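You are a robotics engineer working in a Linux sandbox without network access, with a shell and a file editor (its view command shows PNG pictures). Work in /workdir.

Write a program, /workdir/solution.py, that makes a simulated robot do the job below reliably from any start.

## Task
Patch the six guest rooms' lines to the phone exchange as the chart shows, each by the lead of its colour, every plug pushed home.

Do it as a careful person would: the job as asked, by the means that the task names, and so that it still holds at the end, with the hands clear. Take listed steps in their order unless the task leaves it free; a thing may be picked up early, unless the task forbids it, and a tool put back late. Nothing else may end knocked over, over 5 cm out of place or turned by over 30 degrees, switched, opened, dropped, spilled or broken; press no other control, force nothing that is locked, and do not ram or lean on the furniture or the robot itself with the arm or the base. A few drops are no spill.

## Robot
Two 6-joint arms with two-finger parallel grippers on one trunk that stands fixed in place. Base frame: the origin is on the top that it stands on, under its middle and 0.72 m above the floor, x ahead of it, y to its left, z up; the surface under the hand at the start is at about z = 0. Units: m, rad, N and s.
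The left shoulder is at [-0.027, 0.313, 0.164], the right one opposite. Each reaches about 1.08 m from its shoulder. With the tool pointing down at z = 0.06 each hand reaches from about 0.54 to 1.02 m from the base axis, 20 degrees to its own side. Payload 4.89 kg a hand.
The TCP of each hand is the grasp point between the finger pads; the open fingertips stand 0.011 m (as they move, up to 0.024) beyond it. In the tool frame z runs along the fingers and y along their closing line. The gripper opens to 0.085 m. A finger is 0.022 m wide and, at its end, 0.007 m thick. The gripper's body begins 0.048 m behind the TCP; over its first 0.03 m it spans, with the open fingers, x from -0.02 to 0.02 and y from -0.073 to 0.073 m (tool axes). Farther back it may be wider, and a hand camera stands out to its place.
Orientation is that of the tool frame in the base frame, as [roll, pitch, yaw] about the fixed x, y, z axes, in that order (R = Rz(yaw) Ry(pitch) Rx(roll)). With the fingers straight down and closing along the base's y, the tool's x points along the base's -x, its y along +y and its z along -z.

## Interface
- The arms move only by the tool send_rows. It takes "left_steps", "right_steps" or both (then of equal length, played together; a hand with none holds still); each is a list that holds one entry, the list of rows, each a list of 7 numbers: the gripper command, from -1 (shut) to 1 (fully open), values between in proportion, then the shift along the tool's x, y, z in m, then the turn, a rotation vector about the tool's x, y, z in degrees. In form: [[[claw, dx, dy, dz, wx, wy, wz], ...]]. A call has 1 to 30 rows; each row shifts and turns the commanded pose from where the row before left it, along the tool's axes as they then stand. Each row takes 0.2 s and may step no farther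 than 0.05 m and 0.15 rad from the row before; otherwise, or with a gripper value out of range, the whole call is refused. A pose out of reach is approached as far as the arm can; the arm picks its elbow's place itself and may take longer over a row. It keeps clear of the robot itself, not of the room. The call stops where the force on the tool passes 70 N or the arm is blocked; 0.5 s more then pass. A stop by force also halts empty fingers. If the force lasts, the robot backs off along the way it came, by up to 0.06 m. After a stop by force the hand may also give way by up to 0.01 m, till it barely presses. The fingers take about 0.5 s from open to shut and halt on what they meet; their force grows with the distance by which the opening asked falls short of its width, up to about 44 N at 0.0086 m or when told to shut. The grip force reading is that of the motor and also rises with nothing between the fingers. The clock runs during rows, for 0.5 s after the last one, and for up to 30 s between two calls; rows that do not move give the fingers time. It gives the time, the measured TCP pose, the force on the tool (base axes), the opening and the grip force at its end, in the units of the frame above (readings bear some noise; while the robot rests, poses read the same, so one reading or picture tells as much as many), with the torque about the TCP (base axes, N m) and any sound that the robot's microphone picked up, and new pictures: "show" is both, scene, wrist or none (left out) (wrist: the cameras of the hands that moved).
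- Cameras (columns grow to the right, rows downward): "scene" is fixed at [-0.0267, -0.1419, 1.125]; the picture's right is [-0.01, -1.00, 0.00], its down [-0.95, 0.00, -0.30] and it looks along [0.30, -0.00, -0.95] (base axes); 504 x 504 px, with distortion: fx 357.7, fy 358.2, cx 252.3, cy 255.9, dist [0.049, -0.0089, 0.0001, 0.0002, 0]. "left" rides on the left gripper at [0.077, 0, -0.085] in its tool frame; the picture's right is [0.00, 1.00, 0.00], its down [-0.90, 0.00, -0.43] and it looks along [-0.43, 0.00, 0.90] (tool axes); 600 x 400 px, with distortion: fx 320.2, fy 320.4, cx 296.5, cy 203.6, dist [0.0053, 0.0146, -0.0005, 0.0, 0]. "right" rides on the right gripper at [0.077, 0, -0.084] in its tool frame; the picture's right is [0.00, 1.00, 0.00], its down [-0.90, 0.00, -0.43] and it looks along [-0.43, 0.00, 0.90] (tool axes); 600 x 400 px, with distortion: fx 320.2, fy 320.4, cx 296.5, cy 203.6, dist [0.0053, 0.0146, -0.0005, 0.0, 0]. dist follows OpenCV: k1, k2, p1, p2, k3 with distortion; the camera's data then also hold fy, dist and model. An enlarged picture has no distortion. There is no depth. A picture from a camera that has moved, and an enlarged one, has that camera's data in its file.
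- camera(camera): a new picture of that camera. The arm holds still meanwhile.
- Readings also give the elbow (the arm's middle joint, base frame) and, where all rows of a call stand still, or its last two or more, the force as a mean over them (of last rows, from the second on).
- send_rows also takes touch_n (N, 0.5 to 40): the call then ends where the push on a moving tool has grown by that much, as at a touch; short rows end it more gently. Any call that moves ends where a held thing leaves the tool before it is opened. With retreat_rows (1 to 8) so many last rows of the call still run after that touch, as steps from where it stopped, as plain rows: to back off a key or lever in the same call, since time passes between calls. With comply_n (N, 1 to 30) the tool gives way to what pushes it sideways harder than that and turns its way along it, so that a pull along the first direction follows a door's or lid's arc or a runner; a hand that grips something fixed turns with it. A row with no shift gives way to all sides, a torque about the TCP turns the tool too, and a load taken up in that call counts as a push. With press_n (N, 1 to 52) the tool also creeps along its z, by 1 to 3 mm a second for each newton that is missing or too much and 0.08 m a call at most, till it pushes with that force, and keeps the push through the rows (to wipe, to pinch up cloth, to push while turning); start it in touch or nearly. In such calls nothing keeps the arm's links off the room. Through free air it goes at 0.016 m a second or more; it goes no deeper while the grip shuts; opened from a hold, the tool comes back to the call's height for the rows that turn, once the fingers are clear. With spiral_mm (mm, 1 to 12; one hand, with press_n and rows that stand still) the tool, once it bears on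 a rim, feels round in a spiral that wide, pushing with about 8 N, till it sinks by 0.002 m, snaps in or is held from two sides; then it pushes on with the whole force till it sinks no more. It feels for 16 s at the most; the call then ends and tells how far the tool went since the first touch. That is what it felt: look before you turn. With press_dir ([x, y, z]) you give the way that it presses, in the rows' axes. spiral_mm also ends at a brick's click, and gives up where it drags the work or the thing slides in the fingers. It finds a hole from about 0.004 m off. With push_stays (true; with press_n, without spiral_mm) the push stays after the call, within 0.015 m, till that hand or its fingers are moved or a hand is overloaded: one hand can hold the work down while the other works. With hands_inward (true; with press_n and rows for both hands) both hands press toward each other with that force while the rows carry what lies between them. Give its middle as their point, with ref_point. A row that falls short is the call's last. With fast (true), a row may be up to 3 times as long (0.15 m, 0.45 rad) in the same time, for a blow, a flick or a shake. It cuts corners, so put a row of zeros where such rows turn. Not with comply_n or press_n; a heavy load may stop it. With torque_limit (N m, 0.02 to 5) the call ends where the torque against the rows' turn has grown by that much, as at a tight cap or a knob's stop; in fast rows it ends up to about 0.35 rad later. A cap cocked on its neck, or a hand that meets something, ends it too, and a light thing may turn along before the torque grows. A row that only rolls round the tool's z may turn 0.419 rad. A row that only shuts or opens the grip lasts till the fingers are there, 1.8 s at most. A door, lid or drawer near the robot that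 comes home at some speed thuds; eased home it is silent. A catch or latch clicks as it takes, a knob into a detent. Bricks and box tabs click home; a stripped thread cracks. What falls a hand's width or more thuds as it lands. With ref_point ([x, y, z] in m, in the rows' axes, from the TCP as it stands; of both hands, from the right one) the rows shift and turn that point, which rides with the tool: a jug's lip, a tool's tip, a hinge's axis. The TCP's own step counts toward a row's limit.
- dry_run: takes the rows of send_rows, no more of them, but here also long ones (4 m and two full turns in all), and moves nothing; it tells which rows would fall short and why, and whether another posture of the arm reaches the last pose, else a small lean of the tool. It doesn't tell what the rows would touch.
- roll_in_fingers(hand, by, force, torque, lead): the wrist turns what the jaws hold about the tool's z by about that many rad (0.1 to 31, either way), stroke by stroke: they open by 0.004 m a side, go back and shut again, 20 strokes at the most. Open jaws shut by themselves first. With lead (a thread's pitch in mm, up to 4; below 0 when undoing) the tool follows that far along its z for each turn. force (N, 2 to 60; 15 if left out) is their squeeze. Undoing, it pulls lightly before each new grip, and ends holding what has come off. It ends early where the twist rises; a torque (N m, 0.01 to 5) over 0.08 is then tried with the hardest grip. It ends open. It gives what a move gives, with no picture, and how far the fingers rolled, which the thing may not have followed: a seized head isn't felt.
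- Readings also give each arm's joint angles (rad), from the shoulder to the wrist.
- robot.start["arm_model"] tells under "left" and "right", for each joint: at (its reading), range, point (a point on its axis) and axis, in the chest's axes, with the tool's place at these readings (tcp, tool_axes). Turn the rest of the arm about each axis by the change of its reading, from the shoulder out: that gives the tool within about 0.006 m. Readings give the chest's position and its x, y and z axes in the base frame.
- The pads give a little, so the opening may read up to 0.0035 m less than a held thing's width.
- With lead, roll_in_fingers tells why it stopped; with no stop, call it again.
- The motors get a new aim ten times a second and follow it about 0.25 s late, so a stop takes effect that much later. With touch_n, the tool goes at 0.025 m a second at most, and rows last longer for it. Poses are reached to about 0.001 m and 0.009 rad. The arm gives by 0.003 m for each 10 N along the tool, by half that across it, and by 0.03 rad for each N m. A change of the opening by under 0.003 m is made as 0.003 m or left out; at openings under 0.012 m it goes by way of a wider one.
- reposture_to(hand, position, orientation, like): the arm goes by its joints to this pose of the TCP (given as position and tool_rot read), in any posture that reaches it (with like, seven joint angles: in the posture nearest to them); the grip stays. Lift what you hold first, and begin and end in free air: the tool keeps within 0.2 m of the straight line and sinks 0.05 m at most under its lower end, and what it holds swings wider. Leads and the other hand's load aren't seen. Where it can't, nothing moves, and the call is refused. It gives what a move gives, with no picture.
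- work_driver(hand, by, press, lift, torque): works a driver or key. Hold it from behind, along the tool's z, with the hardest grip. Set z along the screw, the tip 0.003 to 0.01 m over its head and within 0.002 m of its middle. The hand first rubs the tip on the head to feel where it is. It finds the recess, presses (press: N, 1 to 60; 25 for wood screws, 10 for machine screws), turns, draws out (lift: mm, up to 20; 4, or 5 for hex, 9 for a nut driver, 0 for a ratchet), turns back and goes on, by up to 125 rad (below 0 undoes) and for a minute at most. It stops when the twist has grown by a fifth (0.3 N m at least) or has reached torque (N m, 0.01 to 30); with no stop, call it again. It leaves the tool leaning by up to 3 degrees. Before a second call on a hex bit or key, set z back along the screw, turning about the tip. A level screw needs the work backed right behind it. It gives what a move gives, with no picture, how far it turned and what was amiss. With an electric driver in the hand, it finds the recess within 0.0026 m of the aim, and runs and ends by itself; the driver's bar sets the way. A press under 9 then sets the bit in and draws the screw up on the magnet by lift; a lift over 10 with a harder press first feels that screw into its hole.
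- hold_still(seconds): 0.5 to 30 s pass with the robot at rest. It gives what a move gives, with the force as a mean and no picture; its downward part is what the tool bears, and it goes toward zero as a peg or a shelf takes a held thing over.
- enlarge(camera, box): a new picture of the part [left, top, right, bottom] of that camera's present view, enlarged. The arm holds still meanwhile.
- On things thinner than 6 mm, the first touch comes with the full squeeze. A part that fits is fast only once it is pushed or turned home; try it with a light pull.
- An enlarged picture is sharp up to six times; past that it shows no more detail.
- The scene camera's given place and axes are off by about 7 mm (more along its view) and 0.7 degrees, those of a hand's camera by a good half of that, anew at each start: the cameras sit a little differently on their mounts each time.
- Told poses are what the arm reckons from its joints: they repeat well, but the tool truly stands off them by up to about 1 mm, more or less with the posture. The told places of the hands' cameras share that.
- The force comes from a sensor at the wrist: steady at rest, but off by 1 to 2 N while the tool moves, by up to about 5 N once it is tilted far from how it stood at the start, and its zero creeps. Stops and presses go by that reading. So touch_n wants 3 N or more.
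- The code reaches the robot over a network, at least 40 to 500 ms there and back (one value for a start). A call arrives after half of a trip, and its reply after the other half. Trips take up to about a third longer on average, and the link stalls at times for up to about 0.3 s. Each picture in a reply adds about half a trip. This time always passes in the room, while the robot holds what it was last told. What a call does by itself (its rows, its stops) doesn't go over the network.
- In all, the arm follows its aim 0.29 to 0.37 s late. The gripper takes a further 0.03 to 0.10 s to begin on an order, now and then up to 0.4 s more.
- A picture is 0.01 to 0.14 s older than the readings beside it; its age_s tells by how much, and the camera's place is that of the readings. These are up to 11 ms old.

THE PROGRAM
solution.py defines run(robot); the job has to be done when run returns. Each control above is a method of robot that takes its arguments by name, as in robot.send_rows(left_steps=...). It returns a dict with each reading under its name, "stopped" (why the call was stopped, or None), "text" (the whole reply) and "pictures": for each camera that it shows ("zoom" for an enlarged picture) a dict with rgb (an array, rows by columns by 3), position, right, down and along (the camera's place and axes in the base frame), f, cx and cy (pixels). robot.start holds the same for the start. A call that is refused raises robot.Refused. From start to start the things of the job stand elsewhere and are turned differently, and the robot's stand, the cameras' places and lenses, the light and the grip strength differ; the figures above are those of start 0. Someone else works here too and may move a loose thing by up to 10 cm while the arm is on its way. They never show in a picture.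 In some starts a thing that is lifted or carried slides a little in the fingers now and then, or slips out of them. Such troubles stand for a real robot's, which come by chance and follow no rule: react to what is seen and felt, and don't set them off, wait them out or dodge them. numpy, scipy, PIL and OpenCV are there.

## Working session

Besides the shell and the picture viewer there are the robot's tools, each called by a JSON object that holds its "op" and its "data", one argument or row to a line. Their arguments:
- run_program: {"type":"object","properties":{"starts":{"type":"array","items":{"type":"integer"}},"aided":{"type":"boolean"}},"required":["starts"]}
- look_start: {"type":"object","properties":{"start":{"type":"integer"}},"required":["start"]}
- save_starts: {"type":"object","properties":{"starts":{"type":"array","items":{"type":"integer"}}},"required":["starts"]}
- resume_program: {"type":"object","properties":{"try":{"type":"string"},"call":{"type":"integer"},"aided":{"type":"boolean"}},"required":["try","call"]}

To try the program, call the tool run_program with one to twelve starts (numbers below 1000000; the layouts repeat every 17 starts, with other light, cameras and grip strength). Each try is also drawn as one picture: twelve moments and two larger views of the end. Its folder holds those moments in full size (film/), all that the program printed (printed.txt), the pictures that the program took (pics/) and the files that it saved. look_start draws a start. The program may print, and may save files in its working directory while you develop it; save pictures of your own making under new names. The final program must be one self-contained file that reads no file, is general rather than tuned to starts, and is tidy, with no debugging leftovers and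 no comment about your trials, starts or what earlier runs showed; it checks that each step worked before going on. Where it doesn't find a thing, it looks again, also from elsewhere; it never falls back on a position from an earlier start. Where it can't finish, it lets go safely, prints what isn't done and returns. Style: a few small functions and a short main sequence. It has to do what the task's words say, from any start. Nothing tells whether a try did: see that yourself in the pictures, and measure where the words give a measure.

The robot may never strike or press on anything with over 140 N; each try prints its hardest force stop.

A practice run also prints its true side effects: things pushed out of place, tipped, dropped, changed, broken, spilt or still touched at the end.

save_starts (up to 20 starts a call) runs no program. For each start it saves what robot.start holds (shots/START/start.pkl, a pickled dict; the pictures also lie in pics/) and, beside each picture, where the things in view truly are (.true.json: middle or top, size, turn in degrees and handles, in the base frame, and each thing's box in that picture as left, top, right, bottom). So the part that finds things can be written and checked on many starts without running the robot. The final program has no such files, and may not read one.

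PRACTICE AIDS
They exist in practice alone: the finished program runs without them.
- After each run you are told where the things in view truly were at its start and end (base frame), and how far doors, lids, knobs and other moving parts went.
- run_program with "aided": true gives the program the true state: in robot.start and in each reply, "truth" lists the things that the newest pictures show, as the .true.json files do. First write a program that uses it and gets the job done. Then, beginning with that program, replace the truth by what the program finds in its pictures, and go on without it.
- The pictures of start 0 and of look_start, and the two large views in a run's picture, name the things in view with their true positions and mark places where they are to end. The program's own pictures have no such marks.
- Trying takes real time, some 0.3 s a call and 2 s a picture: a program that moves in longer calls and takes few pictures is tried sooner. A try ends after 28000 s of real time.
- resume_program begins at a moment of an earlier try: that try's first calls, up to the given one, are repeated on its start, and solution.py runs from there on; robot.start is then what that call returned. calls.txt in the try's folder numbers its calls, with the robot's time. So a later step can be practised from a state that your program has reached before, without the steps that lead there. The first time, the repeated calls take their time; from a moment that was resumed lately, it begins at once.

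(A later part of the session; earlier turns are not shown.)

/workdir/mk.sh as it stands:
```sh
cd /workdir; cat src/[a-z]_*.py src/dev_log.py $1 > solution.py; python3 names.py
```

```bash
cd /workdir && sed -n 1,380p src/g_work.py
```

```text
# ---------------------------------------------------------------- choosing how to take a lead

HOVER, AT_NOSE = shift(z=0.08), shift(28.5 * MM)
CORD_GAP, HANDOVER_GAP = 18 * MM, 32 * MM
LIFTED_CORD, FREE_CORD = 0.15, 0.35
ANY_GRIPS = [pose(pitch=lean) @ pose(yaw=yaw) for yaw in (0, 180) for lean in (0, 12, -12, 25, -25, 38, -38)]
SEARCH_SPOTS = [(x, y, 0) for x in (-0.28, -0.08, 0.12, 0.3) for y in (-0.6, -0.37, -0.12, 0.12, 0.37, 0.6)]


@dataclass
class Grasp:
    """A hand's frame around a plug's body, its nose or its cord.

    `grip` is that frame as seen from the plug, and `jack` the one to which it can go straight.
    """
    cost: float
    arm: Arm
    plug: Plug
    frame: np.ndarray
    grip: np.ndarray
    gap: float
    jack: Jack = None
    by_cord: bool = False
    by_nose: bool = False


def has_room(desk, arm, frame, gap, from_idle_arm=-0.01):
    """Whether the open hand fits there, clear of the furniture, the cartons, the seated plugs and the idle arm."""
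    points = apply(frame, hand_outline(gap))
    low = points[points[:, 2] < 0.066]
    in_carton = [desk.overview.label_at(low * [1, 1, 0] + [0, 0, z]) == CARTON for z in (0.012, 0.05)]
    return (arm.radius(frame) > 0.225 and not np.all(in_carton, axis=0).any()
            and clearance(low, desk.seated.values()) > 0 and desk.room(arm, frame, gap) > 2.5 * MM
            and clearance(points, desk.idle_links[arm]) > from_idle_arm)


def clutter(plug, frame, gap):
    """How much of other leads lies between the open fingers, and of any lead under their tips."""
    ys = np.linspace(-1, 1, 30) * (gap / 2 + 9 * MM)
    labels = plug.sight.label_at(apply(frame, grid(np.arange(-13, 14, 2) * MM, ys, [0])[:, :, 0]))
    return np.mean((labels <= WHITE) & ((labels != plug.colour) | (np.abs(ys) > gap / 2)))


def awkwardness(desk, arm, plug, frame, gap, shyness):
    """What speaks against putting the open hand there; infinite if it does not fit. `shyness` weighs clutter."""
    points = apply(frame, hand_outline(gap))
    plugs = [*desk.seated.values(), *(other.solid for other in plug.sight.plugs if other.is_clear)]
    to_plugs = clearance(points[points[:, 2] < 0.045], plugs)
    if to_plugs < 0 or not has_room(desk, arm, frame, gap):
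        return np.inf
    lean = np.degrees(np.arccos(min(1, frame[2, 2])))
    return (lean / 30 + max(0, 5 - to_plugs / MM) / 12 + shyness * clutter(plug, frame, gap)
            + 0.3 * (arm not in desk.working) + desk.tries_near(frame, 0.012))


def off_table(frame, gap):
    """The shift along z that keeps the open fingers just above the table."""
    return shift(z=max(0, 0.9 * MM - apply(frame, hand_outline(gap))[:, 2].min()))


def doubt(plug):
    return 4 * max(0, 0.8 - plug.score)


def is_tipped(desk, plug):
    """Whether the fingers have just felt this plug lying on its side."""
    return desk.tipped is not None and apart(desk.tipped, plug.frame) < 0.015


def body_grasps(desk, plug, jacks):
    """The ways to take a plug by its body; those in which it can go straight to the first jack cost least."""
    hands = [(arm, grip, jack, 1.5 * rank) for rank, jack in enumerate(jacks) for arm, grip in desk.hands[jack]]
    hands += itertools.product(desk.arms, ANY_GRIPS, [None], [2.5])
    postures = [(WIDE_GAP, 0), *((NARROW_GAP, roll) for roll in (0, 10, -10, 20, -20))]
    for (arm, grip, jack, cost), (gap, roll) in itertools.product(hands, postures):
        tilted = plug.frame @ pose(pitch=desk.pitch, roll=roll)
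        raised = off_table(tilted @ grip, gap) @ grip
        if raised[2, 3] < 5 * MM and not (jack and abs(roll) > 10):
            frame = tilted @ raised
            turn = arm.place_for(frame)[3] - arm.place_for(jack.frame(arm) @ grip)[3] if jack else 0
            cost += 9 * bool(jack and desk.no_direct)  # DEV
            cost += (awkwardness(desk, arm, plug, frame, gap, 3) + abs(roll) / 10 + 0.8 * (grip[1, 1] < 0)
                     + 2 * (abs(turn) > 200) + doubt(plug))
            yield Grasp(cost, arm, plug, frame, raised, gap, jack)


def meetings(desk, grasp, jack):
    """Where a plug held by its nose can change hands above the boxes: the giver's frame and the taker's grasps.

    Each hand leans to its own side, so that the two stand at right angles around the plug.
    """
    y = jack.frame(grasp.arm)[1, 3]
    takers = [(arm, grip) for arm, grip in desk.hands[jack]
              if arm is not grasp.arm and grip[0, 2] < grasp.grip[0, 2] + 0.01]
    for ahead, off_centre in ((0.03, 0.12), (0.07, 0.06), (0.04, 0)):
        spot, ways = (ahead, np.clip(y, -off_centre, off_centre) - y, 0.1), []
        for arm, grip in [(grasp.arm, grasp.grip), *takers]:
            frame = jack.frame(arm) @ pose(spot, roll=-45 * arm.sign) @ grip
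            if (arm.radius(frame) > 0.26 and desk.room(arm, frame, HANDOVER_GAP) > 0.01
                    and all(np.linalg.norm(frame[:3, 3] - seat) < FREE_CORD for seat in desk.seats(grasp.plug.colour))):
                ways.append(Grasp(0, arm, grasp.plug, frame, grip, HANDOVER_GAP, jack))
        if len(ways) > 1 and ways[0].arm is grasp.arm:
            yield ways[0].frame, ways[1:]


def nose_grasps(desk, plug, jacks):
    """The ways to take a plug by its nose; the best of all if it lies on its side and can change hands."""
    for arm, grip, gap in itertools.product(desk.arms, ANY_GRIPS, (WIDE_GAP, CORD_GAP)):
        raised = off_table(plug.frame @ grip, gap) @ AT_NOSE @ grip
        if raised[2, 3] < 3 * MM:
            frame = plug.frame @ raised
            cost = 3 + awkwardness(desk, arm, plug, frame, gap, 3) + 0.8 * (grip[1, 1] < 0) + doubt(plug)
            grasp = Grasp(cost, arm, plug, frame, raised, gap, by_nose=True)
            grasp.cost -= 5 * (is_tipped(desk, plug) and any(meetings(desk, grasp, jacks[0])))
            yield grasp


def cord_grasps(desk, plug):
    """The ways to take a lead by its cord: the nearer to the plug the better, and not where it leaves a jack."""
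    bits = list(plug.sight.find_cord(plug.colour)) + [plug.frame @ shift(-26 * MM, 0, -PLUG_LEVEL)] * plug.is_clear
    bits.sort(key=lambda bit: apart(bit, plug.frame))
    for bit in bits[:18] + bits[18:54:2]:
        length = apart(bit, plug.frame)
        if any(np.linalg.norm(seat - bit[:3, 3]) < min(0.17, 0.04 + 1.3 * length) for seat in desk.seats(plug.colour)):
            continue
        bit = bit @ pose(yaw=180 * ((inv(bit) @ plug.frame)[0, 3] < 0))
        bit = min((bit @ shift(y=aside * MM) for aside in (0, 2, -2, 4, -4)),
                  key=lambda frame: clutter(plug, frame @ shift(z=2 * MM), CORD_GAP))
        for arm, grip in itertools.product(desk.arms, ANY_GRIPS):
            frame = off_table(bit @ grip, CORD_GAP) @ bit @ grip
            cost = 3.5 + awkwardness(desk, arm, plug, frame, CORD_GAP, 20) + 0.8 * (grip[1, 1] < 0) + 15 * length
            yield Grasp(cost, arm, plug, frame, shift(-min(length, 0.06)) @ grip, CORD_GAP, by_cord=True)


def grasps(desk, plugs, jacks):
    """All the ways to take these plugs; of a lead's two, the one nearer to the boxes goes first."""
    for plug in plugs:
        firm = [*body_grasps(desk, plug, jacks), *nose_grasps(desk, plug, jacks)] if plug.is_clear else []
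        for grasp in (*firm, *cord_grasps(desk, plug)):
            grasp.cost += 12 * abs(desk.local(plug.frame[:3, 3])[1])
            if np.isfinite(grasp.cost):
                yield grasp


def choose(desk, options):
    """The cheapest grasp that its arm reaches, with the route to the place above it."""
    refused = []
    for grasp in sorted(options, key=lambda grasp: grasp.cost):
        arm, place = grasp.arm, grasp.arm.place_for(grasp.frame)
        near = [other.frame for other in refused
                if other.arm is arm and other.by_cord == grasp.by_cord and apart(grasp.frame, other.frame) < 0.04]
        if (len(near) > (10 if grasp.by_cord else 20)
                or any(np.allclose(grasp.frame, frame, atol=0.01) for frame in near)):
            continue
        desk.use(arm)
        arm.gap = grasp.gap
        places = desk.route(arm, place_of(grasp.frame @ HOVER, place[3]), then=[place])
        if places is not None:
            return grasp, places
        refused.append(grasp)
    raise Trouble("no hand fits around the lead")


def search(desk, colour):
    """Looks for a lead: where it was last seen, at what may be its plug or cord, and ever farther off."""
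    last = desk.last_seen.get(colour, desk.middle[:3, 3])
    hints = [(last, 1), *((spot, 0) for spot in apply(desk.middle, SEARCH_SPOTS))]
    hints += [(seat - (0.07, 0, 0), 0.15) for seat in desk.seats(colour)]
    visited = []
    while hints:
        hints.sort(key=lambda hint: hint[1] - np.linalg.norm(hint[0] - last))
        spot, _ = hints.pop()
        if (desk.local(spot)[0] > DESK_BEHIND - 0.08 or clearance(spot + (0, 0, 0.07), desk.solids) < 0
                or any(np.linalg.norm(spot - other) < 0.1 for other in visited)):
            continue
        visited.append(spot)
        if sight := desk.survey(spot):
            cord = list(sight.find_cord(colour))
            hints += [(plug.frame[:3, 3], 0.3) for plug in sight.plugs if plug.colour == colour and plug.score > 0.4]
            hints += [(bit[:3, 3], 0.1) for bit in cord if not sight.view.shows(bit[:3, 3], margin=40)]
            yield sight, cord


def loose_plugs(desk, colour):
    """A lead's loose plugs or, if none shows clearly, the best guess at its loose end."""
    guesses, start = [], [*desk.seats(colour), desk.middle[:3, 3]][0]
    for looks, (sight, cord) in enumerate(search(desk, colour)):
        plugs = [plug for plug in sight.plugs if plug.colour == colour and plug.in_view]
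        if any(plug.is_clear and desk.tries_near(plug.frame, 0.015) < 6 for plug in plugs):
            return [plug for plug in plugs if plug.is_clear]
        guesses += plugs + [Plug(colour, bit, min(0.3, np.linalg.norm(bit[:3, 3] - start) / 3), sight) for bit in cord]
        if looks >= 6 and len(guesses) > 10:
            return [max(guesses, key=lambda guess: guess.score - 0.07 * desk.tries_near(guess.frame, 0.03))]
    raise Trouble("the lead was not found")


def look_closer(desk, grasp):
    """The plug as it shows from above the grasp; the earlier guess if it does not show clearly."""
    arm, aimed = grasp.arm, grasp.plug
    around = apply(pose(grasp.frame[:3, 3], yaw_of(grasp.frame)), block([-0.055, 0.055], [-0.085, 0.085], [0]))
    arm.robot.tag = 'hover'  # DEV
    sight = desk.see(arm, arm.look(around))
    near = [plug for plug in sight.plugs if plug.colour == aimed.colour and apart(plug.frame, aimed.frame) < 0.015]
    shown = [aimed, *(plug for plug in sight.plugs if plug.is_clear)]
    sight.plugs += [plug for plug in desk.overview.plugs
                    if all(apart(plug.frame, other.frame) > 0.012 for other in shown)]
    if not (near or grasp.by_cord):
        raise Trouble("the plug is no longer there")
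    guess = Plug(aimed.colour, aimed.frame, aimed.score * bool(near), sight)
    return [plug for plug in near if plug.is_clear] or [guess]


def hover_over(desk, plugs, jacks):
    """Bring a hand above the handiest plug, looking again until the grasp is settled."""
    grasp, places = choose(desk, grasps(desk, plugs, jacks))
    for _ in range(3):
        if not grasp.arm.go_or_return(*places):
            break
        before, (grasp, places) = grasp, choose(desk, grasps(desk, look_closer(desk, grasp), jacks))
        if (grasp.arm is before.arm and apart(grasp.frame, before.frame) < 0.03
                and np.allclose(grasp.frame, before.frame, atol=0.25)):
            break
    print('  grasp', grasp.arm.side, 'cord' if grasp.by_cord else 'pin' if grasp.by_nose else 'direct' if grasp.jack else 'relay', 'score %.2f' % grasp.plug.score, (desk.local(grasp.frame[:3, 3]) * 1e3).round(), place_of(grasp.frame)[3:].round(), grasp.gap, grasp.arm.robot.error(grasp.plug))  # DEV
    desk.tried.append(grasp.frame)
    if not grasp.arm.go_or_return(*places[-1:] if apart(grasp.arm.frame, frame_of(places[-1])) < 0.02 else places):
        raise Trouble("the hand did not get above the lead")
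    return grasp


# ---------------------------------------------------------------- taking, carrying and laying down

NOSE_ON_ITS_SIDE, ON_ITS_SIDE, FLAT, ASKEW = 9.5 * MM, 14.6 * MM, 15.7 * MM, 21.5 * MM
GENTLE = 8

# Shapes to give a lead whose plug lies tipped: how far it is drawn from a seated end, or spread from a loose one.
LEAD_SHAPES = [(0.385, 0.13), (0.22, 0.2), (0.41, 0.08), (0.3, 0.25), (0.17, 0.16)]


def holds(grasp):
    least = 1 * MM if grasp.by_cord else 6.5 * MM if grasp.by_nose else 12.5 * MM
    return least < grasp.arm.read("finger_gap") < (9 * MM if grasp.by_cord else ASKEW)


def holds_flat(arm):
    return ON_ITS_SIDE < arm.read("finger_gap") < FLAT


def holds_on_side(grasp):
    most = NOSE_ON_ITS_SIDE if grasp.by_nose else ON_ITS_SIDE
    return holds(grasp) and not grasp.by_cord and grasp.arm.read("finger_gap") < most


def lower(arm, place):
    """Go down to a place, slowly at the end; tells whether nothing was in the way."""
    start = place + (arm.aim - place) * min(1, 0.018 / np.linalg.norm((arm.aim - place)[:3]))
    arrived = arm.go(*np.linspace(start, place, 9), step=5 * MM, touch_n=GENTLE)
    return arrived or apart(arm.frame, frame_of(place)) < 4 * MM


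def rise(arm):
    """Draw the hand back along its fingers, and up to the height at which it carries."""
    hand = frame_of(arm.aim)
    way = np.clip((CARRY_LEVEL - hand[2, 3]) / hand[2, 2], 0.01, 0.09 if hand[2, 2] > 0.7 else 0.015)
    back = place_of(hand @ shift(z=way), arm.aim[3])
    return arm.go(back, at_level(back, max(back[2], CARRY_LEVEL)), step=5 * MM, touch_n=GENTLE)


def let_go(arm, least_gap=CORD_GAP):
    arm.set_gap(np.clip(arm.read("finger_gap") + 6 * MM, least_gap, FULL_GAP))
    any(rise(arm) for _ in range(2))


def lift(arm):
    """Lift a lead; one that lies under a patched cord is first drawn out from beneath it."""
    low = arm.aim + [0, 0, 3 * MM, 0, 0, 0]
    if rise(arm):
        return True
    arm.go(low, step=3 * MM)
    outs = [low + [x, y, 0, 0, 0, 0] for x, y in ((-0.05, 0), (-0.03, 0.04), (-0.03, -0.04))]
    out = next((out for out in outs if arm.can_reach(out)), None)
    return out is not None and arm.go_or_return(out, step=3 * MM, touch_n=GENTLE) and rise(arm)


def square_up(desk, grasp, most):
    """While the fingers stand wider than `most` on a plug's edges, lean them to either side to get its faces."""
    arm = grasp.arm
    for roll in (22, -22):
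        frame = grasp.frame @ inv(grasp.grip) @ pose(roll=roll) @ grasp.grip
        frame = off_table(frame, WIDE_GAP) @ frame
        place = place_of(frame, arm.aim[3])
        if arm.read("finger_gap") > most and has_room(desk, arm, frame, WIDE_GAP) and arm.can_reach(place):
            arm.set_gap(WIDE_GAP)
            arm.go(at_level(arm.aim, place[2]), place, touch_n=GENTLE)
            arm.set_gap(0)
            print('  rock', roll, arm.read("finger_gap"))  # DEV


def take(desk, grasp):
    """Go down, shut the fingers and lift; a plug that proves to lie on its side is left to be taken by its nose."""
    arm, known = grasp.arm, is_tipped(desk, grasp.plug)
    if not lower(arm, place_of(grasp.frame, arm.aim[3])):
        rise(arm)
        raise Trouble("something is in the way of the fingers")
    arm.set_gap(0)
    print('  took', arm.read("finger_gap"), arm.read("gripper_force"))  # DEV
    if grasp.jack or grasp.by_nose and known:
        square_up(desk, grasp, FLAT if grasp.jack else NOSE_ON_ITS_SIDE)
    if holds_on_side(grasp) and not (known or grasp.by_nose):
        desk.tipped = grasp.plug.frame
        raise Trouble("the plug lies on its side")
    desk.tipped = None
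    if not (holds(grasp) and lift(arm) and holds(grasp)):
        raise Trouble("the lead did not come up in the fingers")


def carry(desk, grasp, goal, then):
    """Carry the lead to the goal, stopping if it catches; False if there is no way there."""
    arm = grasp.arm
    places = desk.route(arm, goal, then)
    if places is None:
        return False
    way = np.array(arm.path(places, 0.02, 90))[:, :3]
    if desk.over_boxes(way, 0.02).any():
        desk.draped.add(grasp.plug.colour)
    if arm.go(*places, step=0.02, touch_n=GENTLE) and holds(grasp):
        return True
    if holds(grasp):
        arm.go_back(touch_n=GENTLE)
    desk.last_seen[grasp.plug.colour] = arm.frame[:3, 3]
    desk.tried += [frame_of(place) @ inv(grasp.grip) for place in then]
    raise Trouble("the lead caught or slipped on the way")


def tow(desk, grasp):
    """Draw a lead along the whole front of the boxes, so that its loose end comes to lie in the open."""
    side = np.sign(desk.local(grasp.frame[:3, 3])[1])
    ends = [desk.middle @ shift(lane, -side * y) @ grasp.grip for y in (0.26, 0.21) for lane in LANES]
    any(carry(desk, grasp, at_level(grasp.arm.place_for(end), CARRY_LEVEL), []) for end in ends)
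    print('  tow', (desk.local(grasp.arm.aim[:3]) * 1e3).round())  # DEV


def taut(place, seat, length):
    """The place raised until it lies so far from a seated plug."""
    return at_level(place, seat[2] + np.sqrt(max(0.01, length ** 2 - np.sum((place[:2] - seat[:2]) ** 2))))


def lift_over(desk, grasp, goal):
    """Raise a half-patched lead that lies over or between the boxes, and let it down in front of the goal."""
    arm, start, colour = grasp.arm, grasp.arm.aim, grasp.plug.colour
    ways = (-0.16, 0.36), (-0.11, 0.36), (-0.11, 0.3), (-0.07, 0.3)
    for seat, (lane, length) in itertools.product(desk.seats(colour) if colour in desk.draped else [], ways):
        behind = apply(desk.middle, (min(desk.local(start[:3])[0], BOX_DEPTH), desk.local(seat)[1], 0))
        low = desk.in_lane(goal, lane, CARRY_LEVEL)
        arc = [taut(place, seat, length) for place in (np.array([*behind, *start[3:]]), low)]
        places = round_base(arm, [start, *arc, low])
        if desk.is_free(arm, places) and arm.can_reach(*places):
            print('  draw', lane, length, arc[1][2].round(2))  # DEV
            if arm.go_or_return(*places, step=0.02, touch_n=GENTLE):
                desk.draped.discard(colour)
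            return
    print('  NO draw' * len(desk.seats(colour)) * (colour in desk.draped))  # DEV


def unhandiness(desk, spot, jacks):
    """How hard it would be to take a plug from this spot straight to one of the jacks, from 0 to 5."""
    frames = [(arm, spot @ grip) for jack in jacks for arm, grip in desk.hands[jack]]
    costs = [np.clip(60 * max(0.275 - arm.radius(frame), arm.radius(frame) - 0.88), 0, 5) for arm, frame in frames]
    for cost, (arm, frame) in sorted(zip(costs, frames), key=lambda item: item[0]):
        if (desk.room(arm, frame, WIDE_GAP) > 0.012 and desk.room(arm, frame @ HOVER @ HOVER, WIDE_GAP) > 0.01
                and has_room(desk, arm, frame, WIDE_GAP, from_idle_arm=0.025)):
            return cost
    return 5


def cord_needed(desk, seat, point):
    """The length of the way from a seated plug to a point, round the corner of the boxes."""
    x, y, _ = desk.local(point)
    corner = apply(desk.middle, (min(x, -0.05), np.clip(y, -BOX_SPACING, BOX_SPACING), 0))
```

```bash
cd /workdir && sed -n 381,740p src/g_work.py
```

```text
    return np.linalg.norm((seat - corner)[:2]) + np.linalg.norm((point - corner)[:2])


def strain(desk, plug, lying, spot, shape):
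    """How ill a spot suits the lead's other end. `shape`, if any, is the span and spread to give the lead."""
    span, spread = shape or (FREE_CORD, 0.06)
    cost = 0
    for seat in desk.seats(plug.colour):
        slack = span - cord_needed(desk, seat, spot[:3, 3])
        cost += 70 * abs(slack) if shape else 40 * max(0, -slack)
    for twin in other_plugs(desk, plug):
        if twin.colour == plug.colour:
            beside, moved = apply(inv(lying), [twin.frame[:3, 3], spot[:3, 3]])[:, 1]
            cost += 30 * max(0, spread - (beside - moved) * np.sign(beside))
    return cost


def other_plugs(desk, plug):
    return [other for other in desk.overview.plugs if other.is_clear and apart(other.frame, plug.frame) > 0.012]


def free_spots(desk, grasp, jacks, shape):
    """Costs and frames of the spots in the open to which a plug could be moved.

    A cord that is pushed back or bent aside arches up and tips its plug over. So the spots fan out
    from a point on the cord, and those that draw it a little straighter cost least.
    """
    plug, lying = grasp.plug, grasp.frame @ inv(grasp.grip)
    lying = pose((*lying[:2, 3], PLUG_LEVEL), yaw_of(lying))
    solids = [*desk.solids, *CAMERA_POLE, *(other.solid for other in other_plugs(desk, plug))]
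    for pull, swing in itertools.product(np.arange(-0.16, 0.25, 0.02), np.arange(-96, 97, 8)):
        pivot = lying @ pose((min(pull, 0) - LIFTED_CORD, 0, 0), swing)
        spot = pivot @ pose((max(pull, 0) + LIFTED_CORD, 0, 0), swing / 4)
        around = apply(spot, block(np.arange(-35, 36, 5), np.arange(-24, 25, 3), [0]) * MM)
        room, tail = clearance(around, solids), apply(spot, block([-0.12, -0.09, -0.06], [0], [0]))
        x, y, _ = desk.local(spot[:3, 3])
        if (room < 0.01 or desk.over_boxes(around).any() or clearance(tail, desk.solids) < 0
                or spot[0, 3] < DESK_FRONT + 0.1 or abs(y) > DESK_HALF_WIDTH - 0.12
                or min(np.linalg.norm(spot[:2, 3] - arm.base) for arm in desk.arms) < 0.14):
            continue
        labels = desk.overview.label_at(around)
        cost = 25 * np.mean(labels < BARE) - 21 * np.mean(labels == plug.colour) + 1.5 * np.mean(labels == HIDDEN)
        cost += 25 * max(0, 0.02 - pull) + 4 * max(0, pull) + (swing / 50) ** 2 + strain(desk, plug, lying, spot, shape)
        cost += 30 * max(0, 0.04 - room) + 8 * max(0, x - 0.17, -0.22 - x, abs(y) - 0.48)
        yield cost + unhandiness(desk, spot, jacks) + 0.5 * desk.tries_near(spot, 0.03), spot


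def ways_to_lay(desk, grasp, spots, gap):
    """The spot and the hand's place for each way to lay a plug down, the best first."""
    options = [(cost + abs(roll) / 30, roll, spot) for cost, spot in spots for roll in (0, 20, -20)]
    arm, offered = grasp.arm, []
    for _, roll, spot in sorted(options, key=lambda option: option[0]):
        frame = spot @ pose(roll=roll) @ grasp.grip
        frame = shift(z=1 * MM) @ off_table(frame, gap) @ frame
        place, spine = arm.place_for(frame), apply(frame, np.linspace((0, 0, 0), WRIST, 5))
        if (arm.radius(frame) > 0.24 and abs(place[3] - arm.place_for(grasp.frame)[3]) < 200
                and cdist(spine[:, :2], [(0, 0), *(each.base for each in desk.arms)]).min() > 0.14
                and not any(roll == other_roll and apart(spot, other) < 0.03 for other, other_roll in offered)
                and all(has_room(desk, arm, frame @ shift(z=back), gap) for back in (0, 0.015))):
            offered.append((spot, roll))
            arm.roll = f'{_:.1f} {roll}'  # DEV
            yield spot, place


def lay_down(desk, grasp, jacks, shapes):
    """Lay the plug where it can be taken anew; if its cord had tipped it, give the lead the next shape."""
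    arm, gap = grasp.arm, CORD_GAP if grasp.by_cord else WIDE_GAP
    flat = abs(arm.read("finger_gap") - NOSE_WIDTH) < 0.7 * MM if grasp.by_nose else holds_flat(arm)
    tipped = bool(grasp.jack) or not (grasp.by_cord or flat)
    spots = free_spots(desk, grasp, jacks, next(shapes) if tipped else None)
    for spot, place in itertools.islice(ways_to_lay(desk, grasp, spots, gap), 25):
        if carry(desk, grasp, at_level(place, CARRY_LEVEL), [place]):
            print('  lay', arm.roll, (desk.local(spot[:3, 3]) * 1e3).round(), round(yaw_of(spot)), 'TIPPED' * tipped)  # DEV
            lower(arm, place)
            peek(grasp, spot)  # DEV
            let_go(arm, gap)
            desk.straighten(arm)
            desk.last_seen[grasp.plug.colour] = spot[:3, 3]
            return
    raise Trouble("no free spot is in reach")


def hoist(desk, grasp):
    """Raise a cord that is held far from its plug until the plug trails near; tells whether that was done."""
    arm, start, length = grasp.arm, grasp.arm.aim, apart(grasp.frame, grasp.plug.frame)
    high = at_level(start, min(1.3 * length, 0.33))
    for seat in desk.seats(grasp.plug.colour):
        way = high[:3] - seat
        high[:3] = seat + way * np.linalg.norm(grasp.frame[:3, 3] - seat) / np.linalg.norm(way)
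    places = round_base(arm, [start, high, start])
    if length < 0.12 or not (grasp.by_cord and desk.is_free(arm, places) and arm.can_reach(*places)):
        return False
    print('  hoist', round(length, 2), (desk.local(high[:3]) * 1e3).round())  # DEV
    arm.go_or_return(*places, step=0.02, touch_n=GENTLE)
    desk.last_seen[grasp.plug.colour] = (grasp.frame[:3, 3] + grasp.plug.frame[:3, 3]) / 2
    set_down(desk)
    return True


def take_over(desk, options):
    """Shut the fingers on a plug that the other hand holds out; the grasp that got it flat, or None."""
    for grasp in options:
        arm, place = grasp.arm, grasp.arm.place_for(grasp.frame)
        hover = place_of(grasp.frame @ HOVER, place[3])
        desk.working.add(arm)
        arm.gap = grasp.gap
        if desk.travel(arm, hover, [place]):
            if lower(arm, place):
                arm.set_gap(0)
                print('  over', arm.read("finger_gap"), arm.read("ft_force"))  # DEV
                if holds_flat(arm):
                    return replace(grasp, frame=grasp.plug.frame @ grasp.grip)
                arm.set_gap(grasp.gap)
            arm.go(hover, step=5 * MM, touch_n=GENTLE)
            break
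    return None


def hand_over(desk, grasp, jack):
    """Right a tipped plug by passing it to the other hand; the grasp that holds it afterwards."""
    giver = grasp.arm
    for frame, options in meetings(desk, grasp, jack):
        giving = giver.place_for(frame)
        drawn_back = place_of(frame @ HOVER, giving[3])
        upright = desk.in_lane(giving * [1, 1, 1, 1, 1, 0], LANES[-1], CARRY_LEVEL)
        lift_over(desk, grasp, upright)
        if not carry(desk, grasp, upright, [giving, drawn_back]):
            continue
        if giver.go(giving, step=0.01, touch_n=GENTLE) and holds(grasp) and (taken := take_over(desk, options)):
            giver.set_gap(CORD_GAP)
            giver.go(drawn_back, step=5 * MM, touch_n=GENTLE)
            desk.use(taken.arm)
            above, _ = jack.approach(taken.arm, taken.grip)
            taken.arm.go(at_level(above, TRAVEL_LEVEL), step=0.01, touch_n=GENTLE)
            print('  handed')  # DEV
            return taken
        desk.use(giver)
        giver.go(upright, step=0.01, touch_n=GENTLE)
        print('  NOT HANDED')  # DEV
    return grasp


def set_down(desk):
    """Lower whatever a hand still holds until it rests, and let go."""
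    for arm in desk.arms:
        if arm.gap == 0:
            if arm.read("finger_gap") > 1 * MM and arm.aim[2] > 0.02:
                lower(arm, at_level(arm.aim, 0.012))
            let_go(arm)
            desk.straighten(arm)


# ---------------------------------------------------------------- plugging in

def aimed_grip(desk, grasp, jack):
    """Look how the plug really sits in the fingers; the grip by which to aim it.

    None if it is pitched too far for that; the next grasp then meets its pitch halfway.
    """
    arm = grasp.arm
    expected = arm.frame @ inv(grasp.grip)
    arm.robot.tag = 'held'  # DEV
    score, x, z, pitch = fit_held_plug(arm.look(apply(expected, [(-0.034, 0, 0), (0.04, 0, 0)])), expected)
    arm.robot.note(grip=grasp.grip, colour=grasp.plug.colour)  # DEV
    print(f'  held {score:.2f} x {x / MM:.1f} z {z / MM:.1f} pitch {pitch:.1f} gap', arm.read("finger_gap"), arm.robot.error(Plug(grasp.plug.colour, expected, 0, None)))  # DEV
    nose = shift(NOSE_TIP - 3 * MM)
    for slant in np.clip([0, pitch / 2, pitch], -6, 6) if score > -0.3 else []:
        grip = nose @ pose(pitch=slant) @ inv(nose) @ inv(pose((x, 0, z), pitch=pitch)) @ grasp.grip
        if (grip[2, 2] > 0.955 and desk.room(arm, jack.frame(arm) @ grip, FLAT) > 0.5 * MM
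                and arm.can_reach(*jack.approach(arm, grip))):
            return grip
    desk.pitch = np.clip((desk.pitch + pitch) / 2, -7, 7)
    return None


def push(arm, jack, grip, depth):
    """Aim the nose so deep into the jack; how deep it got and how hard it is pushed."""
    arm.move(place_of(jack.frame(arm, depth) @ grip, arm.aim[3]), step=2 * MM)
    reached = (inv(jack.frame(arm, 0)) @ arm.frame @ inv(grip))[0, 3]
    print(f'    push {depth / MM:.1f} -> {reached / MM:.1f}', arm.read("ft_force"), arm.heard)  # DEV
    return reached, -arm.read("ft_force") @ jack.frame(arm)[:3, 0]


def push_home(arm, jack, grip):
    """Push harder and harder until the plug snaps in, then ease off."""
    arm.heard = ""
    for depth in (20 * MM, 24 * MM, 28 * MM):
        reached, force = push(arm, jack, grip, depth)
        if "snap" in arm.heard or reached < 4 * MM or force > 52:
            break
    push(arm, jack, grip, reached)
    return "snap" in arm.heard


def insert(arm, jack, grip):
    """Feel for the jack's mouth, and push the plug home where its nose goes in freely."""
    for y, z in np.array([(0, 0), (0, -1.7), (0, 1.7), (1.5, 0), (-1.5, 0), (0, -3.4), (0, 3.4)]) * MM:
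        aimed = shift(0, y, z) @ grip
        _, idle = push(arm, jack, aimed, -3 * MM)
        if arm.read("finger_gap") < 12.5 * MM:
            break
        _, force = push(arm, jack, aimed, 6 * MM)
        if force - idle < 12 and push_home(arm, jack, aimed):
            print(f'  in at {y / MM:.1f} {z / MM:.1f}')  # DEV
            return True
        push(arm, jack, aimed, -3 * MM)
    print('  NOT IN')  # DEV
    return False


def plug_in(desk, grasp):
    """Take the held plug to its jack and push it home; tells whether this grasp allowed that."""
    arm, jack = grasp.arm, grasp.jack
    above, front = jack.approach(arm, grasp.grip)
    if holds_flat(arm):
        lift_over(desk, grasp, above)
    if not (holds_flat(arm) and carry(desk, grasp, above, [front])):
        return False
    grip = aimed_grip(desk, grasp, jack)
    if grip is None:
        return False
    above, front = jack.approach(arm, grip)
    if arm.go(above) and lower(arm, front) and insert(arm, jack, grip):
        let_go(arm)
        return True
    rise(arm)
    return False


def connect(desk, colour, jacks):
    """Put a loose plug of this colour into one of the jacks, laying it down and taking it anew as needed."""
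    desk.tried, desk.pitch, shapes = [], 0, itertools.cycle(LEAD_SHAPES)
    for _ in range(16):
        if desk.arms[0].robot.moves > CAP: break  # DEV
        plugs = []
        try:
            print(f'{COLOURS[colour]} -> {jacks[0]}  call {desk.arms[0].robot.n} t {desk.arms[0].robot.state["time"]}')  # DEV
            plugs = loose_plugs(desk, colour)
            desk.overview = plugs[0].sight
            grasp = hover_over(desk, plugs, jacks)
            take(desk, grasp)
            if grasp.by_nose and holds_on_side(grasp):
                grasp = hand_over(desk, grasp, jacks[0])
            if grasp.jack in jacks[1:]:
                tow(desk, grasp)
            if grasp.jack and plug_in(desk, grasp):
                seat = grasp.jack.frame(grasp.arm)[:3, 3]
                trail = grasp.plug.frame[:3, 3] - seat
                desk.last_seen[colour] = seat + trail * min(1, 0.22 / np.linalg.norm(trail)) - [0.03, 0, 0]
                desk.seat(grasp.jack)
                print('  OTHER JACK' * (grasp.jack != jacks[0]))  # DEV
                return True
            if not hoist(desk, grasp):
                lay_down(desk, grasp, jacks, shapes)
        except Trouble as trouble:
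            print(f"Trying the {COLOURS[colour]} lead again: {trouble}.")
            desk.tried += [plug.frame for plug in plugs]
            set_down(desk)
    return False


def patch(desk, colour):
    """Connect a lead's two ends, by preference first at the box on whose side it lies."""
    side = desk.local(desk.last_seen.get(colour, desk.middle[:3, 3]))[1]
    jacks = [jack for jack in ALL_JACKS[::1 if side > 0 else -1] if desk.wanted[jack] == colour and desk.hands[jack]]
    while (empty := [jack for jack in jacks if jack not in desk.seated]) and connect(desk, colour, empty):
        pass


# ---------------------------------------------------------------- checking and finishing

def press_again(desk, jack, depth):
    """Take hold of a plug that sits only so deep in its jack, and push it home."""
    for arm, grip in desk.hands[jack]:
        desk.use(arm)
        arm.gap = NARROW_GAP
        above, around = jack.approach(arm, grip, depth)
        if desk.travel(arm, above, [around]):
            if lower(arm, around):
                arm.set_gap(0)
                push_home(arm, jack, grip)
                arm.set_gap(NARROW_GAP)
            rise(arm)
            return


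def inspect(desk):
    """Look at the jacks from straight above; how deep the plug sits in each that has its colour."""
    depths = {}
    for box in (GUESTS, EXCHANGE):
        sight = desk.survey(apply(desk.arms[0].boxes[box], (-2 * MM, 0, 0)), 0.095, 0.3, STRAIGHT_DOWN)
        arm = next(iter(desk.working))
        for jack in [jack for jack in ALL_JACKS if jack.box == box]:
            seat = jack.frame(arm)
            if sight and sight.view.shows(apply(seat, [*BODY, *BOOT])).all():
                plug = sight.fit_plug(desk.wanted[jack], seat[:3, 3], [yaw_of(seat)])
                x, y, _ = (inv(seat) @ plug.frame)[:3, 3]
                print('inspect', jack, COLOURS[plug.colour], round(plug.score, 2), round(x / MM, 1), round(y / MM, 1))  # DEV
                if plug.score > (0.15 if jack in desk.seated else 0.65) and abs(y) < 5 * MM:
                    depths[jack] = HOME + x
            elif jack in desk.seated:
                depths[jack] = HOME
    return depths


def check_jacks(desk):
    """Push in any plug that stands out, and note which jacks are served."""
    depths = inspect(desk)
    doubtful = [jack for jack in depths if depths[jack] < HOME - 2 * MM or jack not in desk.seated]
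    for jack in doubtful:
        print('PRESS AGAIN', jack, depths[jack])  # DEV
        press_again(desk, jack, min(depths[jack], HOME))
    if doubtful:
        depths = inspect(desk)
    desk.seated.clear()
    desk.standing_out = [jack for jack in depths if depths[jack] < HOME - 3.5 * MM]
    for jack in depths:
        desk.seat(jack)


def open_jacks(desk):
    return [jack for jack in ALL_JACKS if jack not in desk.seated or jack in desk.standing_out]


def finish(desk):
    """Let go of everything, take the hands away and say what is not done."""
    set_down(desk)
    for arm in list(desk.working):
        with contextlib.suppress(Trouble):
            desk.park(arm)
    for jack in open_jacks(desk):
        print(f"Not done: no plug is home in {jack}.")


def run(robot):
    robot = Tap(robot)  # DEV
    desk = Desk(robot)
    robot.desk = desk  # DEV
    try:
        get_to_know(desk)
        order = order_leads(desk)
        for _ in range(3):
            for colour in order:
                patch(desk, colour)
            check_jacks(desk)
            if robot.moves > CAP: break  # DEV
            if not open_jacks(desk):
                break
        desk.survey(apply(desk.middle, (-0.06, 0, 0)), 0.17)  # DEV
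    except (Trouble, robot.Refused) as trouble:
        print(f"Giving up: {trouble}.")
    finally:
        finish(desk)
    print('LEFT', [str(j) for j in ALL_JACKS if j not in desk.seated], robot.n, robot.state['time'])  # DEV
```

```bash
cd /workdir && sh mk.sh; tail -5 solution.py
```

```text
unused meddle
            return o
        return call
CAP = 900
def meddle(desk, plugs, jacks, attempt): pass
def peek(grasp, spot): pass
```

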